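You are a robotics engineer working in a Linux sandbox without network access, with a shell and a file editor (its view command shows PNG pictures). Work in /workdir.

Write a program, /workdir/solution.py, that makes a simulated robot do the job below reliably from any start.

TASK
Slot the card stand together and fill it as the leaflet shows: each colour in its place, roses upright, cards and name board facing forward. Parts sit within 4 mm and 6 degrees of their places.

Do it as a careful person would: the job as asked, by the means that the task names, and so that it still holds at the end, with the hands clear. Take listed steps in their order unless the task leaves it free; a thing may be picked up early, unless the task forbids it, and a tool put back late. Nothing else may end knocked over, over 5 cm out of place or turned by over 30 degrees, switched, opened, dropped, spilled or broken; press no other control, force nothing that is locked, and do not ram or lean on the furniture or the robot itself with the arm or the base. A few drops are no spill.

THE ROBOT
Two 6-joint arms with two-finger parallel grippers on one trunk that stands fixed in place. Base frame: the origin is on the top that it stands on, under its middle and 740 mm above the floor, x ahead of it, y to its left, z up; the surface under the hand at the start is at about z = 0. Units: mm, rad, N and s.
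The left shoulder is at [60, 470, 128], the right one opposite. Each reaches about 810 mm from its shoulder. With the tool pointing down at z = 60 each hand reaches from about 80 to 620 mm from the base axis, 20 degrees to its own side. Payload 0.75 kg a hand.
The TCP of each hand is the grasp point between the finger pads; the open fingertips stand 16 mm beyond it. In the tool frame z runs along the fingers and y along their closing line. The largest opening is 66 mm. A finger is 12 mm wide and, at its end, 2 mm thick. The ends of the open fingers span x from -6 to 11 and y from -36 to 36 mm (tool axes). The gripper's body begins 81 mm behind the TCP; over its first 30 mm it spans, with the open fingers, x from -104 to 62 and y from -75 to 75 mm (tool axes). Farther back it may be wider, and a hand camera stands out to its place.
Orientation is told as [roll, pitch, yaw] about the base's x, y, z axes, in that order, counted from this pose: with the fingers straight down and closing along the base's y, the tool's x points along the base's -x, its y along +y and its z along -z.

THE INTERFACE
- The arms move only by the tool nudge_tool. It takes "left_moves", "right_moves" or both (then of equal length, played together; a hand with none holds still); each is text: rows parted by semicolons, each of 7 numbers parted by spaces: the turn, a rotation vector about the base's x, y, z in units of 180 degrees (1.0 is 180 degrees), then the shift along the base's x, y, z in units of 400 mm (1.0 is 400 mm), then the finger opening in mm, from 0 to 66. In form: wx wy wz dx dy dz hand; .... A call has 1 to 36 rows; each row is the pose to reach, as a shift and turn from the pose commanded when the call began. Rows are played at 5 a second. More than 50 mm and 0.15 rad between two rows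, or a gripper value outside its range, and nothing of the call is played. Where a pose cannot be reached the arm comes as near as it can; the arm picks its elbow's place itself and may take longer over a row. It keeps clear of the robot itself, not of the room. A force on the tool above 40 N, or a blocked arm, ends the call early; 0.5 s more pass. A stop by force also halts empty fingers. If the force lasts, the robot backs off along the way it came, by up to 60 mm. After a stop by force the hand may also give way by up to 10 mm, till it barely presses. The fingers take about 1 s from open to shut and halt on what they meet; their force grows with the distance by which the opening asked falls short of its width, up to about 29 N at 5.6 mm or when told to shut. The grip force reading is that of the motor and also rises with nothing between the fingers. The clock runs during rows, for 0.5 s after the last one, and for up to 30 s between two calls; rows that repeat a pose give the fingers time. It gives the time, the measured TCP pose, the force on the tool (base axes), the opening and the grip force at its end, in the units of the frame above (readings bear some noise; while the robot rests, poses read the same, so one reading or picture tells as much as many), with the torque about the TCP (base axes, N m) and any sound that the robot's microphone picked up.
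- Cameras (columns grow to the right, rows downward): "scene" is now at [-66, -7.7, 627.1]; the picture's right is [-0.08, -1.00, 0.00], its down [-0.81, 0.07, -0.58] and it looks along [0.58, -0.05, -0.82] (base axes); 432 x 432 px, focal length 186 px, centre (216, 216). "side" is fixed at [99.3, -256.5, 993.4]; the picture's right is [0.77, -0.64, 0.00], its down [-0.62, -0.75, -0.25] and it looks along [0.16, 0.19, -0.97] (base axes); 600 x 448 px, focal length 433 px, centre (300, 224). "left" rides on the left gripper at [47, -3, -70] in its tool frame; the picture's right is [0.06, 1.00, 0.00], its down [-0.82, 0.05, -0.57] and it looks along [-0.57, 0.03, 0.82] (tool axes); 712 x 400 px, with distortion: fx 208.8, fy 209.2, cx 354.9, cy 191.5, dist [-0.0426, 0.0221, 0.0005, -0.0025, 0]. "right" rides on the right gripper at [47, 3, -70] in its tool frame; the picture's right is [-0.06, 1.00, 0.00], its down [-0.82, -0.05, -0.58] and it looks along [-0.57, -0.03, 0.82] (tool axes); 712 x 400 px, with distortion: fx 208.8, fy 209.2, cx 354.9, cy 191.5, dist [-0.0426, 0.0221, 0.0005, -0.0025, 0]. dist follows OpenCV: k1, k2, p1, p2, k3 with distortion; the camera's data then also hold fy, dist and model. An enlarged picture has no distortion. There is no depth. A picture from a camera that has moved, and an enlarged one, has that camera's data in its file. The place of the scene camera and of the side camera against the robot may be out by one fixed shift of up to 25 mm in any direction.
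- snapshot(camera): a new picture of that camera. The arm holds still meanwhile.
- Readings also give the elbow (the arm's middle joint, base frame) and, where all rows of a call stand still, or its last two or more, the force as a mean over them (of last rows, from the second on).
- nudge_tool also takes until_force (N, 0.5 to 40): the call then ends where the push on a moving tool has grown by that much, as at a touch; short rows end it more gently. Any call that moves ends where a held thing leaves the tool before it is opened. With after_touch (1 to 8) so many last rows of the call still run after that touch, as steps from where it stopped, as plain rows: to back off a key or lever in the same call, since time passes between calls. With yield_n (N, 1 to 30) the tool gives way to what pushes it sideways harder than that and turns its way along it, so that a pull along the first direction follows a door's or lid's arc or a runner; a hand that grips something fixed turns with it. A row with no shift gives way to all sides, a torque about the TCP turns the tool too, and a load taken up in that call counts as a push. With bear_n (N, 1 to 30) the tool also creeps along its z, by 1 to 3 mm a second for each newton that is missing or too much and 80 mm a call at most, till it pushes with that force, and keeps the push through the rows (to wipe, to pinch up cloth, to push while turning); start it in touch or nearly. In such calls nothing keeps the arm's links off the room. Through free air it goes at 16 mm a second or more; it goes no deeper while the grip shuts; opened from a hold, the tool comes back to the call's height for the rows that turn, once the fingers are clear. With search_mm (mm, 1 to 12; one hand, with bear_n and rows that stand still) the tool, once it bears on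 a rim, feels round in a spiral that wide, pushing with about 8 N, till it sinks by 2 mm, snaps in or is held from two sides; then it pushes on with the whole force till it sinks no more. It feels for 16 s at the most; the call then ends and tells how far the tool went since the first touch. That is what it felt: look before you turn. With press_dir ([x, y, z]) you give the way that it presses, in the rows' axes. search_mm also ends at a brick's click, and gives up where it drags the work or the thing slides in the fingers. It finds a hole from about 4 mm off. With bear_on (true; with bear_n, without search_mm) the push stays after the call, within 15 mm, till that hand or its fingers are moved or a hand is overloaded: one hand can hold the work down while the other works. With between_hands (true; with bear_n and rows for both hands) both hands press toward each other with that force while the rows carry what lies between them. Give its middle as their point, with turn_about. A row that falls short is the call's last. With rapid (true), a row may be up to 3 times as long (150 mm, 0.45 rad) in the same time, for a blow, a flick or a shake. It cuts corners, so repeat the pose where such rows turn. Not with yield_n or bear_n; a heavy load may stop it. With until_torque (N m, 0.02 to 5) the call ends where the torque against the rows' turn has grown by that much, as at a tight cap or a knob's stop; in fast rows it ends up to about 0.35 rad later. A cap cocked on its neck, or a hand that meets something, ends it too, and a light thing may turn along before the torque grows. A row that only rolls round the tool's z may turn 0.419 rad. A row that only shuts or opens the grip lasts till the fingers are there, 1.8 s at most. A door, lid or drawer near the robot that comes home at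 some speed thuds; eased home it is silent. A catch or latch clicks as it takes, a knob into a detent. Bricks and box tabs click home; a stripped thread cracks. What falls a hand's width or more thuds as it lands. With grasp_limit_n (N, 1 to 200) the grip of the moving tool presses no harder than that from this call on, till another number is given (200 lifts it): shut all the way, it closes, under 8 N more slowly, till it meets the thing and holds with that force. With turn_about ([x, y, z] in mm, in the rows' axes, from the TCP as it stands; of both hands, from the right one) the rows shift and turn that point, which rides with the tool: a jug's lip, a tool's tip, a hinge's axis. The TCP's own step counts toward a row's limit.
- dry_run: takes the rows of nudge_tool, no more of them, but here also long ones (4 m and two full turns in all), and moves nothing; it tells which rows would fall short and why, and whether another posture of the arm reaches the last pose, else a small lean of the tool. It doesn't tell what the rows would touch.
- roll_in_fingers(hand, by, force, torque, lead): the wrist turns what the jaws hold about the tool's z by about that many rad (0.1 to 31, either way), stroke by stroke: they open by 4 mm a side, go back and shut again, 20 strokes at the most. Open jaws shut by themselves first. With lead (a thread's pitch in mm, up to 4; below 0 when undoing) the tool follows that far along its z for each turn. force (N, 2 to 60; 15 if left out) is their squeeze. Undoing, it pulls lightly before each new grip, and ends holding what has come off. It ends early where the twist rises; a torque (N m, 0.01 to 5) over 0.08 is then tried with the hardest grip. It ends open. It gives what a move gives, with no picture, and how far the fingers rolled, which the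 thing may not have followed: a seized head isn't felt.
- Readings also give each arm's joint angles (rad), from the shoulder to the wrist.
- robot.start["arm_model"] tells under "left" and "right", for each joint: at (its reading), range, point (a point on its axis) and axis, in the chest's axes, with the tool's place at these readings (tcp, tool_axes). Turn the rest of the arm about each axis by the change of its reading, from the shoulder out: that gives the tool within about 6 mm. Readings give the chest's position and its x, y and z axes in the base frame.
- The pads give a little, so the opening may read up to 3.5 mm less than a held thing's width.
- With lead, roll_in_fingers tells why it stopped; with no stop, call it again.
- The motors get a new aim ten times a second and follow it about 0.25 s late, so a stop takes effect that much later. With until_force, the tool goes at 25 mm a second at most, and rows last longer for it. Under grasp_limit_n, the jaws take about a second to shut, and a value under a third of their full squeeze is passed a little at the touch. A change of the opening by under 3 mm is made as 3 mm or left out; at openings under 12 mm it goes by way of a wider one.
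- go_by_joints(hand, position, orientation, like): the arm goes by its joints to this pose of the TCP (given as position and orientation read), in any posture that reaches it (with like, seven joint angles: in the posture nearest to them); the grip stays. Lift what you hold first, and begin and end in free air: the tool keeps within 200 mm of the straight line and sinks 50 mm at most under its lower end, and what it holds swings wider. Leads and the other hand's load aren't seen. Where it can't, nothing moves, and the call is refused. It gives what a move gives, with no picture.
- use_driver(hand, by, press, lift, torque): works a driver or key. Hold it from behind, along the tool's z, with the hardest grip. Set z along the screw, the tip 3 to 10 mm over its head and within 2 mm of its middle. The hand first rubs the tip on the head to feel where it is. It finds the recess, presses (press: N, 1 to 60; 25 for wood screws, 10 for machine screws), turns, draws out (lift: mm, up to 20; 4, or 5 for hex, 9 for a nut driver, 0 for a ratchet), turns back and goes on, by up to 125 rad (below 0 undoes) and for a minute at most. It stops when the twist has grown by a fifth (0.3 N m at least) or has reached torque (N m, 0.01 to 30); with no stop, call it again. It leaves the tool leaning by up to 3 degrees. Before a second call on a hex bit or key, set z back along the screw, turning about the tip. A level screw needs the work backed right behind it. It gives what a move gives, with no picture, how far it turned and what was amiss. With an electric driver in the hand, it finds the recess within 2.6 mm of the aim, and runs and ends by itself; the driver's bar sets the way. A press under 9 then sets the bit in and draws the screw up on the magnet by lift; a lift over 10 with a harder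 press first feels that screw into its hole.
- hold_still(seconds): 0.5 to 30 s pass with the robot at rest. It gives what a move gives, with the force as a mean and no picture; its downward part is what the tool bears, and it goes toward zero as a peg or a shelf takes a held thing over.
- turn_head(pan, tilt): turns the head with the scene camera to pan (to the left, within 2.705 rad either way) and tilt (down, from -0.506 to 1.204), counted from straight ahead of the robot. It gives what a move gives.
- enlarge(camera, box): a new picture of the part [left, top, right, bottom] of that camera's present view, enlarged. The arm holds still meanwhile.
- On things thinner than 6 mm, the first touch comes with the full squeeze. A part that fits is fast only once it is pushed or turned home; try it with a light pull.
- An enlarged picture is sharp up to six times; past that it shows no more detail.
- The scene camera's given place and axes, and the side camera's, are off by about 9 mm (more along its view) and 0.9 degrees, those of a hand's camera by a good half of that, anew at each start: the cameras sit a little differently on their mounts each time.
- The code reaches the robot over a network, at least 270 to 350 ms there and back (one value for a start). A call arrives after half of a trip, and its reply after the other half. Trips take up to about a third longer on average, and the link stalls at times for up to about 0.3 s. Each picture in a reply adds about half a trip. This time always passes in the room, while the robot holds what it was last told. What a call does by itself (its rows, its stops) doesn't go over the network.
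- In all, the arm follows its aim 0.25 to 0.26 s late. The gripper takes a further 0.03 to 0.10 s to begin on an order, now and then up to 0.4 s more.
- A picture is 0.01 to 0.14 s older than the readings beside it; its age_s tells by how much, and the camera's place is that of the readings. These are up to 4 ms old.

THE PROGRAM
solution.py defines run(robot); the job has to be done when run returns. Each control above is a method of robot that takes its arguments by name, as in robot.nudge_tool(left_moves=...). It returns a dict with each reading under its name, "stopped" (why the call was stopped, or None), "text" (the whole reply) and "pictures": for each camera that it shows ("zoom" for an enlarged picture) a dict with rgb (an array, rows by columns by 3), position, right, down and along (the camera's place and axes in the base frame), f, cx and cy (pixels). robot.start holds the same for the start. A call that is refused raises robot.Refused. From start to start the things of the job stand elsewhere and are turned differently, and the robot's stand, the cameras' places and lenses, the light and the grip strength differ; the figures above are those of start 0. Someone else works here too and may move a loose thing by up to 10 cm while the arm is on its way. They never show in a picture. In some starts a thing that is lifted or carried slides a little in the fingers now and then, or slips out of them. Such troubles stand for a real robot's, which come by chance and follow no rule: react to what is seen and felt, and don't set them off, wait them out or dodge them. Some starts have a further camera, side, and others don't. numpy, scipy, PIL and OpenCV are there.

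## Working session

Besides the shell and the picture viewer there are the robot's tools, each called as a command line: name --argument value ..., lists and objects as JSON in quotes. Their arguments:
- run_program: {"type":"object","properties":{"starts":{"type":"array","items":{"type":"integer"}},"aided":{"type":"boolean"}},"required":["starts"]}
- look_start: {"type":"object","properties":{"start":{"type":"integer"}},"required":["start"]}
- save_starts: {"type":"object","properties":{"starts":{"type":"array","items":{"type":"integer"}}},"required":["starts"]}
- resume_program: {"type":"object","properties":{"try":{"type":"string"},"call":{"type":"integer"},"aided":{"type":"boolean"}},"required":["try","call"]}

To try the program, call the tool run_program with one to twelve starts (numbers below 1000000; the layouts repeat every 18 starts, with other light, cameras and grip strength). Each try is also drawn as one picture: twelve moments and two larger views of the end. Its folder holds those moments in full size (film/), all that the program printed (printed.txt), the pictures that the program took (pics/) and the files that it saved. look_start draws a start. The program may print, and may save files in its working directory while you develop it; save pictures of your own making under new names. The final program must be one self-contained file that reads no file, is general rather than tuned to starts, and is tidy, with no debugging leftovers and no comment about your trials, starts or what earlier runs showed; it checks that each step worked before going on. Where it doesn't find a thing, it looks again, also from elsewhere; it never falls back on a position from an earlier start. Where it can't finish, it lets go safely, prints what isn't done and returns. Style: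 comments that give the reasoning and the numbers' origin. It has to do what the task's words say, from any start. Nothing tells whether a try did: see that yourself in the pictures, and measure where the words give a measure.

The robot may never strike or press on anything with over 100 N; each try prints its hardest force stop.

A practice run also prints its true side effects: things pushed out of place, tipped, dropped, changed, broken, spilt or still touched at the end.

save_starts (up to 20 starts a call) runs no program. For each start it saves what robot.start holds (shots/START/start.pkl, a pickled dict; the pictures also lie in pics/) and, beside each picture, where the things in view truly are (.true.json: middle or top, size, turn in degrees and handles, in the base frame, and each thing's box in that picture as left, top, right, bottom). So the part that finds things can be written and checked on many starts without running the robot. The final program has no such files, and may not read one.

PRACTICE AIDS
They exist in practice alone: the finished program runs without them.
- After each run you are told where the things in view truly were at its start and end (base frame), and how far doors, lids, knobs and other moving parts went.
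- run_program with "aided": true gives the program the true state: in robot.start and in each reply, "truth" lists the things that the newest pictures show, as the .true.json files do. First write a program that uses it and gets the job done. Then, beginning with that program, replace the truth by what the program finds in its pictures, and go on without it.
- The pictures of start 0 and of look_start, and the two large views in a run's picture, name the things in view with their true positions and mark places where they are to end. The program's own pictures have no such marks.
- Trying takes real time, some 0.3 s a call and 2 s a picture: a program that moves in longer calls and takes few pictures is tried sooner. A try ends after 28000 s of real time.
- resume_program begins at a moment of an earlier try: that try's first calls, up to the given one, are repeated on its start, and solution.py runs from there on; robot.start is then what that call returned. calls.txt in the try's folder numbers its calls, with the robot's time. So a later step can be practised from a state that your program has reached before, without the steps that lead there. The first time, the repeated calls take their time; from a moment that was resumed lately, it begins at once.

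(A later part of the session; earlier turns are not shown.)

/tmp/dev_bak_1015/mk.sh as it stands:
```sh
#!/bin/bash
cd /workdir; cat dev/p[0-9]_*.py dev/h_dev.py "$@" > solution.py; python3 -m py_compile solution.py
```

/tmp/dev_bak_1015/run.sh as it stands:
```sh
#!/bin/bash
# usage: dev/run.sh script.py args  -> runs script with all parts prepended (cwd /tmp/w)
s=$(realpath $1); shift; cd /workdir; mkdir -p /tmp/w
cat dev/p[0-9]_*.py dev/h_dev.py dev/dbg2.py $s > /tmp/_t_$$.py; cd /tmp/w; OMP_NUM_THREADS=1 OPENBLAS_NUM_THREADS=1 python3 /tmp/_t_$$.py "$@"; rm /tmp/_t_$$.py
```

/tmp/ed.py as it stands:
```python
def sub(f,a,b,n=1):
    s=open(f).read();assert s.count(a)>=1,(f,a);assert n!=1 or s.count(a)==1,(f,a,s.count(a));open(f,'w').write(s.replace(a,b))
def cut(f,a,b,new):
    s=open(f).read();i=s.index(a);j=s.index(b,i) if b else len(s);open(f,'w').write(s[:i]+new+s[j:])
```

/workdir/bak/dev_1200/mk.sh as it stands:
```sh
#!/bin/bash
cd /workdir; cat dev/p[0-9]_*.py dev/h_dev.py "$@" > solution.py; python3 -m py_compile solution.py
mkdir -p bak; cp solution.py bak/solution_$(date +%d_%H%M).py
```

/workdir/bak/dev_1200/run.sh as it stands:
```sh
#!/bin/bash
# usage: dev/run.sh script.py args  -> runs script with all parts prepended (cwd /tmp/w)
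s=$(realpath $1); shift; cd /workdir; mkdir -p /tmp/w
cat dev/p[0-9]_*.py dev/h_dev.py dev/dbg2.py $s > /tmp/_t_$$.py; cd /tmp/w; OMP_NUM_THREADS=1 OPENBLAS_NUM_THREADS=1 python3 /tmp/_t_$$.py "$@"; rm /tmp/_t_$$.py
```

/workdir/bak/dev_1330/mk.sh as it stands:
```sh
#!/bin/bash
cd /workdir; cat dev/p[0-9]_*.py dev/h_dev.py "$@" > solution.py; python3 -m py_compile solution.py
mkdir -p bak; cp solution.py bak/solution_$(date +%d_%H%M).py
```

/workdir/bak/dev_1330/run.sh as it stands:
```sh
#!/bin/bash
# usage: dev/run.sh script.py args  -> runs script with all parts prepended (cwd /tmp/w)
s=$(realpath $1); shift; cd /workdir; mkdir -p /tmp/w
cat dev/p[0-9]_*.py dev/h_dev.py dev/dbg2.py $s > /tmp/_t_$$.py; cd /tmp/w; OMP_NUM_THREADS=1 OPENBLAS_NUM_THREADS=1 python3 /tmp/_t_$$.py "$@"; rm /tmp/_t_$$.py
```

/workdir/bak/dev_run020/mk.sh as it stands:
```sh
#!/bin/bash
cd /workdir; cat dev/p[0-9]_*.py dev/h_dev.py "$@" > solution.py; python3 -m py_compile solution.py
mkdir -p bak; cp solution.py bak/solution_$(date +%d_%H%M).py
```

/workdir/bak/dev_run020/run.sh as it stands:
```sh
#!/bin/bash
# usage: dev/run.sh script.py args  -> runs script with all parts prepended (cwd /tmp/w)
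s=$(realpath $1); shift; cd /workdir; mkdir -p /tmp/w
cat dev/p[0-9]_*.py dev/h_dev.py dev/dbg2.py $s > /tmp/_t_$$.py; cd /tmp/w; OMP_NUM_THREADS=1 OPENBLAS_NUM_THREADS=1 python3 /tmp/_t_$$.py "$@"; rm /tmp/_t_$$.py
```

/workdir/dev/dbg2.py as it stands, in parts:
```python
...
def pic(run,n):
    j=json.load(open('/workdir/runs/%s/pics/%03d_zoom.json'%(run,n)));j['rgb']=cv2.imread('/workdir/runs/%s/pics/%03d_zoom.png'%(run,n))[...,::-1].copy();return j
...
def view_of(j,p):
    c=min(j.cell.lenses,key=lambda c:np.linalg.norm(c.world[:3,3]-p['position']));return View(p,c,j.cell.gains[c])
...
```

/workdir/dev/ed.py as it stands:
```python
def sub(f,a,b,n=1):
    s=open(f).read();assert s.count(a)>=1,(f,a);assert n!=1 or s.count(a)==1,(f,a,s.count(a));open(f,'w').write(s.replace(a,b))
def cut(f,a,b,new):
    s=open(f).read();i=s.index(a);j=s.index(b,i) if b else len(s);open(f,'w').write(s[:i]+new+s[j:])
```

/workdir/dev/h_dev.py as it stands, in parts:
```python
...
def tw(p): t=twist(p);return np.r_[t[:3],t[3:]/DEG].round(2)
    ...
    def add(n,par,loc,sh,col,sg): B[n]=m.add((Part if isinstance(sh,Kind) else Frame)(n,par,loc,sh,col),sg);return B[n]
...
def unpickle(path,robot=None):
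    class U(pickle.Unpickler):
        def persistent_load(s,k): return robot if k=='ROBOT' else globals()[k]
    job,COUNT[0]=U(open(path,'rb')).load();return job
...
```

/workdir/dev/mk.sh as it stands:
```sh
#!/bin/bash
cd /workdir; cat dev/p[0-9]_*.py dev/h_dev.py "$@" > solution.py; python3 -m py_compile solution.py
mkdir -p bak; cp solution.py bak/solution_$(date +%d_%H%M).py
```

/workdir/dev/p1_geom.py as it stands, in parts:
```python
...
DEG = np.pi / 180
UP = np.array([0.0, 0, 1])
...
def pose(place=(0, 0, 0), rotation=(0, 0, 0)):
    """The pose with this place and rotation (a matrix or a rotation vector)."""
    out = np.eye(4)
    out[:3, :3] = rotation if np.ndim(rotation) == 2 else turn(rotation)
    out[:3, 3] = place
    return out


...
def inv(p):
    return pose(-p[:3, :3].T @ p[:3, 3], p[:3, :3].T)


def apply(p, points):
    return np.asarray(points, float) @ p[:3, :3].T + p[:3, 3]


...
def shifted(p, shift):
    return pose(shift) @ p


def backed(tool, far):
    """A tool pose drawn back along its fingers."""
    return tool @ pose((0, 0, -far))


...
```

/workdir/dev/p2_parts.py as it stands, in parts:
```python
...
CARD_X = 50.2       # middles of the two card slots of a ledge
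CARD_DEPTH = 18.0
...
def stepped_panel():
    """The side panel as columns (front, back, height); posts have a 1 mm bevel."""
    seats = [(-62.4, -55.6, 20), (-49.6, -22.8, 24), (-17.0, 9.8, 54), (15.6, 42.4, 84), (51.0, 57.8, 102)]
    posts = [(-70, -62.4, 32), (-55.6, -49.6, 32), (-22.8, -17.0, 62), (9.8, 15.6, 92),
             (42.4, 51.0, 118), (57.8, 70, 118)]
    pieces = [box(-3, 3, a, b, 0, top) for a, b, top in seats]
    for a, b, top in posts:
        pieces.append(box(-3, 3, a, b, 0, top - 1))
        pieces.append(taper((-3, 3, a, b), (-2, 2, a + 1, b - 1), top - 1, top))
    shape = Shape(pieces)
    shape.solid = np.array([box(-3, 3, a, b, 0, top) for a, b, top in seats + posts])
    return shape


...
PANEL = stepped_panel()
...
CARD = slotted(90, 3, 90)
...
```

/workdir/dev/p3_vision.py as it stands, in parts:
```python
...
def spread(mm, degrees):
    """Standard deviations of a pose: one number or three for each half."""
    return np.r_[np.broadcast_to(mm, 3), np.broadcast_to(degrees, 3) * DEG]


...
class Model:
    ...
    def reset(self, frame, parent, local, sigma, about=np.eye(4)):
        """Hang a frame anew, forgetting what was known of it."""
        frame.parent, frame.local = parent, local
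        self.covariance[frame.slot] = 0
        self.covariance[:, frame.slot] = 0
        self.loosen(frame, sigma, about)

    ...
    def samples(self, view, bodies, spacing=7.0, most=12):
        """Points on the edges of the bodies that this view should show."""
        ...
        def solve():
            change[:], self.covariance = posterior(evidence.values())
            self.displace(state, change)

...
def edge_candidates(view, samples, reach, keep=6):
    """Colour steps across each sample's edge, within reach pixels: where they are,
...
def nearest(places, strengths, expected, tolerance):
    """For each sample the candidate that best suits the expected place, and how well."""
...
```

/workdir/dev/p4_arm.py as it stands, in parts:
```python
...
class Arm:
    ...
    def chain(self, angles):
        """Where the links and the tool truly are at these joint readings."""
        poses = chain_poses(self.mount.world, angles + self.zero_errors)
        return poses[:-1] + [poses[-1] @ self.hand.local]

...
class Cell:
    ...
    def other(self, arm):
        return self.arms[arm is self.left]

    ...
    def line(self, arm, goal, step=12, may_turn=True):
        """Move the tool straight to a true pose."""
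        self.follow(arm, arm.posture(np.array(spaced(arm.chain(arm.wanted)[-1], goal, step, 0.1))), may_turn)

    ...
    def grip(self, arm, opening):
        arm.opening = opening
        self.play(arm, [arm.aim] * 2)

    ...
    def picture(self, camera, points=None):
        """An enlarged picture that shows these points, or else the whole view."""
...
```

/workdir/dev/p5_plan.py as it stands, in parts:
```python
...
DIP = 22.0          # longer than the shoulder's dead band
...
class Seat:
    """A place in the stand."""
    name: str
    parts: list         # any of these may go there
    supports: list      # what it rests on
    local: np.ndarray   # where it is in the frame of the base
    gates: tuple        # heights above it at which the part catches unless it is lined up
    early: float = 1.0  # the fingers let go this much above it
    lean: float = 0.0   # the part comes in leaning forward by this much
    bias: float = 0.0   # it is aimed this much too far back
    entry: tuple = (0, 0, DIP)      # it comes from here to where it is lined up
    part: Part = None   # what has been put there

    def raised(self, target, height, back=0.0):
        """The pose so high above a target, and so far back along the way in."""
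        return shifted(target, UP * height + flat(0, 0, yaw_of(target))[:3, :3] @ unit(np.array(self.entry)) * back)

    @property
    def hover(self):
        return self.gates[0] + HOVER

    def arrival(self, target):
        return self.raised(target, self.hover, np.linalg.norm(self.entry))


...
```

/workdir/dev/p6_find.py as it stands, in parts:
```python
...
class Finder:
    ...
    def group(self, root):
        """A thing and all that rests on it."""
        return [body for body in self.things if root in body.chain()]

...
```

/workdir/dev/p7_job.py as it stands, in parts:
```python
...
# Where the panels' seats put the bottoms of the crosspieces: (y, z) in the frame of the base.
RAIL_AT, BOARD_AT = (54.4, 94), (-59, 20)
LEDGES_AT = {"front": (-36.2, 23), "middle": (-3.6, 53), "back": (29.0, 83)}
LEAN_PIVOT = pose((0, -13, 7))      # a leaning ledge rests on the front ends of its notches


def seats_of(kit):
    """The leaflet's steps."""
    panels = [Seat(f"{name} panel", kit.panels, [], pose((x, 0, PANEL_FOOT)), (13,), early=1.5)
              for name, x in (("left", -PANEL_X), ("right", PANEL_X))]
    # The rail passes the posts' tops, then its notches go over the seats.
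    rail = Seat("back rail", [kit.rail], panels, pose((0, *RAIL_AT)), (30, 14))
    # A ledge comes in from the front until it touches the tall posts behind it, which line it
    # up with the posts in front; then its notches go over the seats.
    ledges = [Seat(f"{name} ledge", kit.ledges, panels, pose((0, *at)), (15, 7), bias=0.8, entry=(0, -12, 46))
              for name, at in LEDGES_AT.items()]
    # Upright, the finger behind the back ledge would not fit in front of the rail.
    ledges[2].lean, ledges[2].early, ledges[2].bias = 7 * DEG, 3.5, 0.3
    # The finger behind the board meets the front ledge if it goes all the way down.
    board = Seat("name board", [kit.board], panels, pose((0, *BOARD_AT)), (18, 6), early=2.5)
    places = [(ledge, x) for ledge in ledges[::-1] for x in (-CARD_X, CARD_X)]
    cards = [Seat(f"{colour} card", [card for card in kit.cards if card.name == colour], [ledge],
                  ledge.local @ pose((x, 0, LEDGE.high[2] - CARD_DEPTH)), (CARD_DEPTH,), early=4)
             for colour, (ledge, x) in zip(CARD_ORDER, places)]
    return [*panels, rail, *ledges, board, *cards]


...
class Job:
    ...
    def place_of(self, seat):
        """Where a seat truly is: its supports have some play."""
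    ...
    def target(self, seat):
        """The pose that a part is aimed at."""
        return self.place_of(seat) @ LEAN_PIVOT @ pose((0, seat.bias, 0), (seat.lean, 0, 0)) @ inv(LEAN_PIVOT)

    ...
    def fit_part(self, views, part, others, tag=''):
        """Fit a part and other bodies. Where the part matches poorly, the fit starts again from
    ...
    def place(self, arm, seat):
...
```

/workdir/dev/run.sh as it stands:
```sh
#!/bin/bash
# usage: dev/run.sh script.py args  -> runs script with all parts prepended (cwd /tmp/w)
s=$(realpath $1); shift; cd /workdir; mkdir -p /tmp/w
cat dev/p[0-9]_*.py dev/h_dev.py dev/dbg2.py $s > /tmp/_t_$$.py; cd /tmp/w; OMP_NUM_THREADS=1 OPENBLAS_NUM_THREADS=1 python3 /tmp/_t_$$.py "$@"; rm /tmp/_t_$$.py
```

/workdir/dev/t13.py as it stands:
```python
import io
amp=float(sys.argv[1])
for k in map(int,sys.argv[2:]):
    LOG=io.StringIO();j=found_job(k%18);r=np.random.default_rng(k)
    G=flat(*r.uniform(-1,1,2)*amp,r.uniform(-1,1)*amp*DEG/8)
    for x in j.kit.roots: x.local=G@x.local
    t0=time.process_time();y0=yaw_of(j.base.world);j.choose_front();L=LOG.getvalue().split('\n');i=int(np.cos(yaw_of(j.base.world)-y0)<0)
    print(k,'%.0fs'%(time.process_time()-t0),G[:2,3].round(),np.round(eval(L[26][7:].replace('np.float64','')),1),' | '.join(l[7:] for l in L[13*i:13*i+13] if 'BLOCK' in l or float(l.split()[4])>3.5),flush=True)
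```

```bash
cd /workdir/runs; python3 - <<'EOF'
import re,glob,numpy as np
np.set_printoptions(suppress=True,linewidth=250,precision=1,sign=' ')
R={}
for f in sorted(glob.glob('024_*/log.txt')):
    rows=[]
    for l in open(f):
        m=re.match(r'PLACED (.*) attempts (\d+) \[(.*?)\]',l)
        if m:
            v=np.array(m[3].split(),float);R.setdefault(m[1],[]).append(v)
            if 'card' in m[1]: rows.append(v)
    if rows:
        r=np.array(rows)[[4,5,2,3,0,1]];print(f[4:11],'foot y',r[:,1],'lean',r[:,3],'mid y',r[:,1]-45*np.radians(r[:,3]),'x',r[:,0])
for k,v in R.items(): print('%-13s'%k,np.mean(v,0),np.std(v,0))
EOF
```

```text
start66 foot y [ 1.6  0.6  1.   1.4  2.4  1.9] lean [-0.1  1.3 -4.3 -2.5  2.3 -2.8] mid y [ 1.7 -0.5  4.4  3.3  0.6  4.2] x [-0.3 -0.4 -0.3 -0.9  0.2 -0.6]
start67 foot y [ 1.3  0.9  0.7  1.3  0.8  1.8] lean [-1.4 -2.2 -0.5 -1.2 -3.3 -0. ] mid y [ 2.4  2.6  1.1  2.3  3.4  1.8] x [-0.2 -0.5  0.4 -1.3 -0.  -0.6]
start69 foot y [ 0.9  0.3  1.8  1.7  1.5  1.4] lean [-2.4  1.9 -0.  -1.1  2.9 -1.9] mid y [ 2.8 -1.1  1.9  2.6 -0.8  2.9] x [ 0.3  0.8  0.7  0.4  0.7  0.4]
start70 foot y [ 1.4  1.2  1.5  1.1  0.9  1. ] lean [-1.1  1.4  3.   0.2 -2.7  0.9] mid y [ 2.2  0.1 -0.8  0.9  3.   0.3] x [ 0.1 -0.5  0.1  0.8 -0.1  0.3]
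start71 foot y [ 1.6  1.5  1.9  2.   2.   2.1] lean [ 4.3  2.6  0.1  3.5 -0.2  2.8] mid y [-1.7 -0.5  1.8 -0.7  2.2 -0. ] x [-0.7 -1.5 -0.  -1.1 -0.8 -1.3]
start73 foot y [ 0.1  1.6 -0.1  0.8  1.1  1.4] lean [ 0.4  1.2 -0.2 -0.2  0.  -1.9] mid y [-0.2  0.7  0.   1.   1.1  2.9] x [ 0.5  0.2  0.6  0.9  1.1  0.7]
start74 foot y [ 1.1  1.5  1.3  1.3  1.3  1.9] lean [ 0.1  3.9  3.   1.2  1.4  1.5] mid y [ 1.  -1.5 -1.   0.3  0.2  0.7] x [ 1.3 -0.2  0.4  1.1  0.7  0.2]
start75 foot y [ 1.4  0.4  1.5 -0.3  0.8  1.1] lean [-0.1 -1.8  0.2 -0.6 -4.2 -2.4] mid y [ 1.5  1.8  1.3  0.1  4.1  3. ] x [ 0.6  0.3  1.  -0.3  0.2 -0.6]
start76 foot y [ 0.2  0.7  0.9  1.3  1.3  2. ] lean [ 1.8 -1.3 -1.2 -1.3  2.5  0.1] mid y [-1.2  1.7  1.9  2.3 -0.6  1.9] x [-0.   0.1 -0.3 -0.4  0.1 -0.7]
start77 foot y [ 0.8  0.6 -0.1  0.9  1.6  1. ] lean [ 0.8  0.  -4.4 -1.7  3.2  1.3] mid y [ 0.2  0.6  3.3  2.3 -0.9 -0.1] x [-0.6  0.5  0.9  0.7  1.1  0.7]
left panel    [ 0.1  0.3  0.4 -0.3 -0.2 -0.2] [ 0.4  0.3  0.2  0.1  0.5  0.2]
right panel   [-0.   0.2  0.4 -0.3  0.2  0.1] [ 0.3  0.2  0.1  0.1  0.3  0.2]
back rail     [-0.2  0.8  0.4  0.1  0.  -0. ] [ 0.7  0.4  0.1  0.4  0.1  0.1]
front ledge   [ 0.1  0.7 -0.1  0.2 -0.  -0. ] [ 0.3  0.3  0.1  0.2  0.1  0.1]
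middle ledge  [ 0.2  1.   0.   0.1 -0.   0. ] [ 0.3  0.2  0.1  0.3  0.   0.1]
back ledge    [ 0.2  1.3  0.1  0.1 -0.  -0. ] [ 0.2  0.3  0.1  0.4  0.1  0. ]
name board    [-0.   0.3  0.1  0.1 -0.  -0.1] [ 0.2  0.3  0.1  0.5  0.1  0.1]
purple card   [ 0.3  1.4  0.5  0.2  0.  -0. ] [ 0.6  0.5  0.1  2.6  0.1  0.1]
red card      [-0.1  1.6  0.4 -0.3  0.   0. ] [ 0.7  0.4  0.2  1.8  0.1  0.2]
blue card     [ 0.3  1.1  0.5 -0.4  0.  -0.1] [ 0.4  0.7  0.2  2.3  0.1  0.1]
green card    [-0.   1.2  0.3 -0.4  0.   0. ] [ 0.9  0.6  0.2  1.6  0.1  0.2]
pink card     [ 0.1  1.1  0.3  0.2  0.   0. ] [ 0.6  0.5  0.2  1.7  0.1  0.1]
yellow card   [-0.1  0.9  0.3  0.7  0.  -0.1] [ 0.6  0.5  0.1  1.9  0.1  0.2]
```

```bash
cd /workdir; cat > dev/t27.py <<'EOF'
def say(*a): pass
YS=np.unique(np.array(PANEL.solid)[...,1].round(2));ZS=np.unique(np.array(PANEL.solid)[...,2].round(2));n=len(YS)+len(ZS)+2
H=np.zeros((n,n));g=np.zeros(n);cnt=np.zeros(n)
for run in sorted(os.path.basename(d) for d in glob.glob('/workdir/runs/02[34]_*')):
  files=sorted(int(os.path.basename(f).split('_')[0]) for f in glob.glob('/workdir/runs/%s/pics/*_zoom.json'%run))
  zooms=[int(l.split()[0]) for l in open('/workdir/runs/%s/calls.txt'%run) if 'enlarge' in l]
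  seen=set()
  for f in sorted(glob.glob('/workdir/runs/%s/state/*_[123].pkl'%run)):
    if f[-5] in seen: continue
    seen.add(f[-5]);j=unpickle(f);call=int(os.path.basename(f).split('_')[0])
    for k in [files[i] for i,c in enumerate(zooms) if c<=call][-3:-1]:
        v=view_of(j,pic(run,k))
        for p in [s.part for s in j.seats[:2] if s.part]:
            s=j.model.samples(v,[p],spacing=5,most=20)
            if len(s)<80: continue
            pl,st=edge_candidates(v,s,7);T=inv(v.camera.world)@p.world;L=apply(inv(T),s.point)
            sc=s.normal*v.focal/s.point[:,2:];gr=np.c_[sc,-(sc*s.point[:,:2]).sum(1)/s.point[:,2]];gl=gr@T[:3,:3]
            A=np.zeros((len(s),n))
            for i,y in enumerate(YS): A[:,i]=gl[:,1]*(abs(L[:,1]-y)<1.05)*(abs(L[:,1]-y)%1<.02)
            for i,z in enumerate(ZS): A[:,len(YS)+i]=gl[:,2]*((abs(L[:,2]-z)<.02)|(abs(L[:,2]-z+1)<.02))
            A[:,-2]=gl[:,0]*np.sign(L[:,0])*(abs(L[:,0])>1.95);A[:,-1]=1e-3
            B=np.c_[gl,np.cross(L,gl)];off,m=nearest(pl,st,np.zeros(len(s)),2.5);w=m*s.weight
            Bi=np.linalg.inv(B.T*w@B+np.diag([1,1,1,3e3,3e3,3e3]));AB=A.T*w@B
            H+=A.T*w@A-AB@Bi@AB.T;g+=A.T*w@off-AB@Bi@(B.T*w@off);cnt+=(abs(A)>.3).T@w
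pr=np.ones(n)*1.;pr[[0,len(YS)-1,len(YS),n-3]]=1e5
d=np.linalg.solve(H+np.diag(pr),g)
for a,b,c in zip([*YS,*ZS,3],d,cnt): print('%7.1f -> %7.2f  (%d)'%(a,a+b,c))
EOF
time dev/run.sh dev/t27.py
```

```text
  -70.0 ->  -70.00  (241)
  -62.4 ->  -62.27  (290)
  -55.6 ->  -55.52  (231)
  -49.6 ->  -49.30  (279)
  -22.8 ->  -22.54  (480)
  -17.0 ->  -16.36  (305)
    9.8 ->   10.36  (572)
   15.6 ->   16.49  (269)
   42.4 ->   43.37  (502)
   51.0 ->   51.65  (267)
   57.8 ->   58.47  (294)
   70.0 ->   70.00  (390)
    0.0 ->    0.00  (0)
   20.0 ->   19.70  (201)
   24.0 ->   23.64  (813)
   32.0 ->   32.20  (1033)
   54.0 ->   53.58  (774)
   62.0 ->   62.12  (467)
   84.0 ->   83.55  (690)
   92.0 ->   92.06  (424)
  102.0 ->  101.55  (123)
  118.0 ->  118.00  (1115)
    3.0 ->    3.00  (7977)
real	0m4.245s
user	0m3.650s
sys	0m0.392s
```

```bash
cd /workdir/runs; python3 - <<'EOF'
import re,glob,numpy as np
np.set_printoptions(suppress=True,linewidth=250,precision=2,sign=' ')
rows=[];att={}
for f in sorted(glob.glob('02[04]_*/log.txt')+glob.glob('019_*/log.txt')):
    for l in open(f):
        m=re.match(r'\s*misses \[(.*?)\] tilt \[(.*?)\] in hand \[(.*?)\].*F \[(.*?)\]',l)
        if m: last=[np.array(m[i].split(),float) for i in(1,2,3,4)]
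        m=re.match(r'\s*start \[(.*?)\]',l)
        if m: st=np.array(m[1].split(),float)
        m=re.match(r'\s*end \[(.*?)\]',l)
        if m: en=np.array(m[1].split(),float)
        m=re.match(r'PLACED (.*) attempts (\d+) \[(.*?)\]',l)
        if m:
            att.setdefault(m[1],[]).append(int(m[2]))
            if 'card' in m[1]:
                v=np.array(m[3].split(),float);rows.append([v[3],last[1][0],last[0][[1,4]].mean(),st[[1,4]].mean(),en[[2,5]].mean(),last[2][3],last[1][2],last[1][1]])
r=np.array(rows);print(len(r),'mean',r.mean(0),'sd',r.std(0));print(np.corrcoef(r.T)[0]);print(np.histogram(r[:,0],np.arange(-5,5.1,1))[0])
A=np.c_[r[:,1:5],np.ones(len(r))];c=np.linalg.lstsq(A,r[:,0],rcond=None)[0];print(c,(r[:,0]-A@c).std())
for lo,hi in((0,3),(3,4),(4,5),(5,9)): k=(r[:,4]>=lo)&(r[:,4]<hi);print(lo,hi,k.sum(),r[k,0].std() if k.any() else 0)
print({k:(len(v),sum(np.array(v)>1),max(v)) for k,v in att.items()})
EOF
```

```text
171 mean [-0.12  0.01  0.01 -0.01  4.3  -0.02  0.01 -0.04] sd [ 1.92  0.19  0.49  0.39  1.18  0.24  0.15  0.43]
[ 1.    0.04 -0.02 -0.09 -0.12  0.14 -0.1   0.1 ]
[  4   7  21  24  34  32  21  20   7   1]
[ 0.3  -0.   -0.38 -0.18  0.66] 1.8977006139256343
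0 3 17 1.9363383558597662
3 4 40 1.7867668951209053
4 5 82 1.8306570988157171
5 9 31 2.124298745772431
{'left panel': (32, np.int64(7), 4), 'right panel': (31, np.int64(11), 4), 'back rail': (32, np.int64(6), 4), 'front ledge': (30, np.int64(1), 2), 'middle ledge': (30, np.int64(0), 1), 'back ledge': (29, np.int64(0), 1), 'name board': (29, np.int64(2), 5), 'purple card': (29, np.int64(0), 1), 'red card': (29, np.int64(2), 2), 'blue card': (29, np.int64(1), 2), 'green card': (28, np.int64(1), 2), 'pink card': (28, np.int64(0), 1), 'yellow card': (28, np.int64(0), 1)}
```

```bash
cd /workdir/dev; cat > e1.py <<'EOF'
from ed import *
sub('p2_parts.py',"""    seats = [(-62.4, -55.6, 20), (-49.6, -22.8, 24), (-17.0, 9.8, 54), (15.6, 42.4, 84), (51.0, 57.8, 102)]
    posts = [(-70, -62.4, 32), (-55.6, -49.6, 32), (-22.8, -17.0, 62), (9.8, 15.6, 92),
             (42.4, 51.0, 118), (57.8, 70, 118)]""","""    seats = [(-62.4, -55.6, 20), (-49.4, -22.6, 24), (-16.4, 10.4, 54), (16.6, 43.4, 84), (51.6, 58.4, 102)]
    posts = [(-70, -62.4, 32), (-55.6, -49.4, 32), (-22.6, -16.4, 62), (10.4, 16.6, 92),
             (43.4, 51.6, 118), (58.4, 70, 118)]""")
sub('p7_job.py',"""RAIL_AT, BOARD_AT = (54.4, 94), (-59, 20)
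LEDGES_AT = {"front": (-36.2, 23), "middle": (-3.6, 53), "back": (29.0, 83)}""","""RAIL_AT, BOARD_AT = (55, 94), (-59, 20)
LEDGES_AT = {"front": (-36, 23), "middle": (-3, 53), "back": (30, 83)}""")
sub('p7_job.py',"bias=0.8, entry","bias=0.5, entry")
sub('p7_job.py',"7 * DEG, 3.5, 0.3","7 * DEG, 3.5, 0.1")
EOF
python3 e1.py; rm e1.py; ls ../runs/024_start66/state; cat > x_lean.py <<'EOF'

RESUME=glob_=None
import glob
RESUME=sorted(glob.glob('/workdir/runs/024_start66/state/*_7.pkl'))[0]
_let=Job.let_go
def let_go(self,arm):
    part=arm.held;cell=self.cell
    if part.shape is not CARD or part.parent is not self.base: return _let(self,arm)
    seat=next(s for s in self.seats if s.part is None);place=self.place_of(seat);stand=self.kit.group(self.base)
    arm.held=None;floor=shifted(arm.chain(arm.wanted)[-1],-4*UP);local=inv(place)@floor
    def lean():
        self.model.reset(part,self.base,inv(self.base.world)@place,spread((1,1,2),(3,1.5,1)))
        q=self.fit_part([cell.picture(cell.other(arm).camera,part.corners)],part,stand,'x');t=tw(inv(place)@part.world);return '%.1f(%.1f,%.1f)'%(t[3],t[2],q[part][0])
    for k in range(36):
        z,a=[(4,0),(-2,0),(4,2),(-2,2),(4,3.5),(-2,3.5)][k%6]
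        cell.grip(arm,12);cell.line(arm,floor,4);cell.grip(arm,0)
        cell.line(arm,shifted(floor,6*UP),4)
        cell.line(arm,place@pose((0,0,z+9),(a*DEG,0,0))@pose((0,0,-9))@local,4)
        before=lean();cell.grip(arm,12);after=lean()
        cell.line(arm,backed(arm.chain(arm.wanted)[-1],30),8);back=lean()
        say('LEAN',z,a,before,after,back);cell.line(arm,shifted(floor,6*UP),8)
    raise SystemError('enough')
Job.let_go=let_go
EOF
./mk.sh dev/x_lean.py
```

```text
000_0.pkl
038_0.pkl
080_1.pkl
154_2.pkl
200_3.pkl
245_4.pkl
290_5.pkl
344_6.pkl
384_7.pkl
432_8.pkl
471_9.pkl
511_10.pkl
563_11.pkl
604_12.pkl
640_13.pkl
```

resume_program --try "024_start66" --call 384 --aided true

```text
start 66: the program ran to its end; ended at 1294 s after 438 calls; force stops 0; side effects: fair card purple is still touched; picture: runs/025_start66/film.png
truly, at the start (base frame, mm): card stand base middle [207.0, -2.0, 10.0], turned 165.0 degrees; stepped side panel middle [496.0, 230.0, 64.0], turned 151.0 degrees; stepped side panel middle [535.0, 209.0, 64.0], turned 151.0 degrees; card ledge middle [62.0, -224.0, 15.0], turned 122.0 degrees; card ledge middle [232.0, -265.0, 15.0], turned -88.0 degrees; card ledge middle [421.0, -3.0, 15.0], turned -111.0 degrees; name board middle [372.0, -300.0, 21.0], turned -76.0 degrees; back rail middle [413.0, -290.0, 25.0], turned -76.0 degrees; greeting card middle [220.0, 203.0, 50.0], turned -104.0 degrees; greeting card middle [304.0, 294.0, 50.0], turned -104.0 degrees; greeting card middle [157.0, 218.0, 50.0], turned -104.0 degrees; greeting card middle [274.0, 190.0, 50.0], turned -104.0 degrees; greeting card middle [182.0, 323.0, 50.0], turned -104.0 degrees; greeting card middle [245.0, 308.0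, 50.0], turned -104.0 degrees; wide slotted block middle [230.0, 256.0, 10.0], turned -104.0 degrees; short slotted block middle [516.0, 220.0, 8.0], turned -119.0 degrees
truly, at the end (base frame, mm): card stand base middle [207.0, -2.0, 10.0], turned 165.0 degrees; stepped side panel middle [275.0, -19.0, 65.0], turned -15.0 degrees; stepped side panel middle [139.0, 16.0, 65.0], turned -15.0 degrees; card ledge middle [198.0, -36.0, 38.0], turned -15.0 degrees; card ledge middle [206.0, -4.0, 68.0], turned 165.0 degrees; card ledge middle [215.0, 28.0, 98.0], turned 165.0 degrees; name board middle [192.0, -58.0, 36.0], turned -15.0 degrees; back rail middle [221.0, 52.0, 114.0], turned -15.0 degrees; greeting card middle [220.0, 203.0, 50.0], turned -104.0 degrees; greeting card middle [304.0, 294.0, 50.0], turned -104.0 degrees; greeting card middle [157.0, 218.0, 50.0], turned -104.0 degrees; greeting card middle [273.0, 190.0, 50.0], turned -104.0 degrees; greeting card middle [167.0, 39.0, 140.0], turned -15.0 degrees; greeting card middle [245.0, 308.0, 50.0], turned -104.0 degrees; wide slotted block middle [230.0, 256.0, 10.0], turned -104.0 degrees; low slotted block middle [390.0, -296.0, 7.0], turned -76.0 degrees
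CRASH SystemError('enough')
```

```bash
cd /workdir; dev/mk.sh; grep ^LEAN runs/025_start66/log.txt | sort -s -k2,2n -k3,3n
```

```text
LEAN -2 0 -0.2(0.8,0.9) 2.3(0.8,0.8) 2.4(0.8,0.9)
LEAN -2 0 -0.4(0.6,0.9) -3.6(0.7,0.9) -3.4(0.8,0.9)
LEAN -2 0 0.0(0.7,0.9) -2.1(0.8,0.9) -2.1(0.8,0.9)
LEAN -2 0 -0.1(0.6,0.9) -1.7(0.7,0.9) -1.7(0.8,0.9)
LEAN -2 0 -0.4(1.9,0.9) -0.4(0.6,0.9) -0.4(0.7,0.9)
LEAN -2 0 -0.1(0.6,0.9) -2.0(0.7,0.9) -2.0(0.8,0.9)
LEAN -2 2 -4.3(0.7,0.9) -7.7(1.4,0.8) -3.3(0.8,0.9)
LEAN -2 2 1.4(0.7,0.9) 3.4(0.7,0.8) 3.5(0.8,0.8)
LEAN -2 2 1.4(0.8,0.9) 2.7(0.7,0.8) 2.7(0.7,0.8)
LEAN -2 2 6.9(1.2,0.7) -2.1(-1.4,0.6) 3.0(-0.2,0.6)
LEAN -2 2 1.4(0.9,0.9) 3.4(0.7,0.8) 3.5(0.7,0.8)
LEAN -2 2 1.4(1.2,0.9) 3.3(0.6,0.8) 3.4(0.7,0.8)
LEAN -2 3.5 2.6(0.8,0.9) 3.4(0.7,0.8) 3.5(0.7,0.8)
LEAN -2 3.5 2.6(0.9,0.9) 2.6(0.8,0.9) 2.6(0.7,0.8)
LEAN -2 3.5 3.1(0.8,0.8) 3.3(0.7,0.8) 3.5(0.7,0.8)
LEAN -2 3.5 2.9(1.0,0.8) 3.0(0.8,0.8) 3.1(0.7,0.8)
LEAN -2 3.5 2.7(0.8,0.8) 2.8(0.7,0.9) 3.0(0.7,0.8)
LEAN -2 3.5 2.9(1.5,0.9) 3.2(0.7,0.8) 3.1(0.6,0.8)
LEAN 4 0 0.1(-0.4,0.6) -1.4(0.8,0.9) -1.4(0.8,0.9)
LEAN 4 0 -0.5(0.8,0.7) -2.4(0.7,0.9) -2.4(0.8,0.9)
LEAN 4 0 -0.4(-0.2,0.7) -2.7(0.7,0.9) 0.2(0.8,0.9)
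LEAN 4 0 -0.4(1.9,0.6) -2.7(0.7,0.9) 0.6(0.7,0.9)
LEAN 4 0 -0.5(0.0,0.6) 0.8(0.7,0.9) 0.9(0.7,0.9)
LEAN 4 0 -0.6(-0.4,0.7) 1.5(0.7,0.9) 1.5(0.8,0.9)
LEAN 4 2 0.9(0.6,0.9) -2.9(0.7,0.8) -3.3(0.8,0.9)
LEAN 4 2 1.1(1.0,0.7) 1.9(0.8,0.9) 1.9(0.8,0.9)
LEAN 4 2 1.4(1.0,0.7) 3.5(0.7,0.9) 3.4(0.8,0.8)
LEAN 4 2 1.2(0.3,0.7) -1.7(0.7,0.9) -2.6(0.7,0.9)
LEAN 4 2 1.4(-0.1,0.7) 2.3(0.7,0.9) 2.4(0.7,0.8)
LEAN 4 2 1.0(1.1,0.8) 0.7(0.6,0.8) 0.8(0.7,0.9)
LEAN 4 3.5 3.7(0.7,0.8) -0.1(0.7,0.9) -0.5(0.8,0.9)
LEAN 4 3.5 2.3(1.5,0.7) 2.3(0.7,0.9) 2.3(0.8,0.9)
LEAN 4 3.5 2.4(-1.5,0.8) 3.3(0.7,0.8) 3.3(0.7,0.8)
LEAN 4 3.5 2.6(0.5,0.7) 2.8(0.7,0.8) 2.9(0.8,0.8)
LEAN 4 3.5 2.3(-0.7,0.8) 2.2(0.7,0.9) 2.1(0.8,0.9)
LEAN 4 3.5 2.7(0.7,0.7) 2.8(0.7,0.8) 2.9(0.7,0.8)
```

```bash
cd /workdir/dev; cat > e1.py <<'EOF'
from ed import *
sub('p5_plan.py',"""    lean: float = 0.0   # the part comes in leaning forward by this much
    bias: float = 0.0   # it is aimed this much too far back
    entry: tuple = (0, 0, DIP)      # it comes from here to where it is lined up
""","""    entry: tuple = (0, 0, DIP)      # it comes from here to where it is lined up
    lean: float = 0.0   # it comes in leaning forward by this much
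    bias: float = 0.0   # with its foot this much too far back
""")
sub('p7_job.py',"""LEAN_PIVOT = pose((0, -13, 7))      # a leaning ledge rests on the front ends of its notches
""","")
sub('p7_job.py',"""    # Upright, the finger behind the back ledge would not fit in front of the rail.
    ledges[2].lean, ledges[2].early, ledges[2].bias = 7 * DEG, 3.5, 0.1
""","""    # Upright, the finger behind the back ledge would not fit in front of the rail. The lean
    # moves its notches forward by 0.8 mm and their front ends down by 1.6 mm.
    ledges[2].lean, ledges[2].bias, ledges[2].early, ledges[2].gates = 7 * DEG, 0.9, 5.1, (16.6, 8.6)
""")
sub('p7_job.py',"""    places = [(ledge, x) for ledge in ledges[::-1] for x in (-CARD_X, CARD_X)]
""","""    # The ledges end at the back of their play, so a card that toppled backward in its slot could
    # be 4 mm off. Let go against the slot's front wall, it stays there.
    places = [(ledge, x) for ledge in ledges[::-1] for x in (-CARD_X, CARD_X)]
""")
sub('p7_job.py',"(CARD_DEPTH,), early=4)","(CARD_DEPTH,), early=2, lean=3 * DEG)")
sub('p7_job.py',"self.place_of(seat) @ LEAN_PIVOT @ pose((0, seat.bias, 0), (seat.lean, 0, 0)) @ inv(LEAN_PIVOT)","self.place_of(seat) @ pose((0, seat.bias, 0), (seat.lean, 0, 0))")
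EOF
python3 e1.py; rm e1.py; cd ..; dev/mk.sh; cat > /tmp/t.py <<'EOF'
P=pose((0,-13,7));print(tw(P@pose((0,.1,0),(7*DEG,0,0))@inv(P)))
EOF
dev/run.sh /tmp/t.py; (dev/run.sh dev/t13.py 0 $(seq 0 8) > /tmp/a.txt 2>&1 &  dev/run.sh dev/t13.py 0 $(seq 9 17) > /tmp/b.txt 2>&1; wait); cat /tmp/a.txt /tmp/b.txt
```

```text
[0.   0.86 1.64 7.   0.   0.  ]
0 12s [ 0. -0.] [11.8 13.5] left panel l 5.7 -5/40/-20s
1 17s [0. 0.] [40.  10.1] 
2 20s [-0. -0.] [25.2  7. ] 
3 11s [-0. -0.] [12.8  5.1] 
4 11s [0. 0.] [13.2  1.9] 
5 11s [0. 0.] [28.4 15.5] right panel l 9.6 20/62/-30s>52/85/20@[ 280 -110   51]
6 11s [ 0. -0.] [5.1 8. ] 
7 13s [0. 0.] [23.2 11.2] back ledge r 8.7 -45/21/-40>20/21/0@[210   0  95]
8 18s [-0.  0.] [14.7 11.4] purple card l 4.1 -34/77/-20>34/77/20@[420   0  65] | red card l 4.3 -34/77/-30>34/77/10@[350   0  65]
9 11s [ 0. -0.] [ 5.  15.1] 
10 14s [ 0. -0.] [ 7.9 20.3] 
11 17s [-0. -0.] [16.   4.7] 
12 12s [-0.  0.] [5.2 5.7] 
13 12s [0. 0.] [5.1 6.1] 
14 15s [ 0. -0.] [14.1 22.8] back rail r 4.5 20/26/20>-20/26/-30@[ 280 -110   90] | back ledge l 8.2 45/21/0s
15 11s [0. 0.] [ 9.9 14.7] red card l 3.8 -34/77/40
16 17s [ 0. -0.] [16.3  9. ] red card l 4.8 34/77/30>-34/77/-10@[420 125  67]
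17 11s [ 0. -0.] [5.6 6.5] 
```

```bash
cd /workdir; dev/mk.sh; grep -c -E "DROPS|x_lean|^RESUME=sorted" solution.py; grep -n "lean" dev/p7_job.py | cut -c1-160
```

```text
0
24:    # Upright, the finger behind the back ledge would not fit in front of the rail. The lean
26:    ledges[2].lean, ledges[2].bias, ledges[2].early, ledges[2].gates = 7 * DEG, 0.9, 5.1, (16.6, 8.6)
33:                  ledge.local @ pose((x, 0, LEDGE.high[2] - CARD_DEPTH)), (CARD_DEPTH,), early=2, lean=3 * DEG)
187:        return self.place_of(seat) @ pose((0, seat.bias, 0), (seat.lean, 0, 0))
267:        other guesses: a held part may have slid down or swung between the pads, a standing one leans."""
275:            guesses += [inv(part.parent.world) @ part.tipped(lean * part.kind.tip) for lean in (1, 0, -1)]
```

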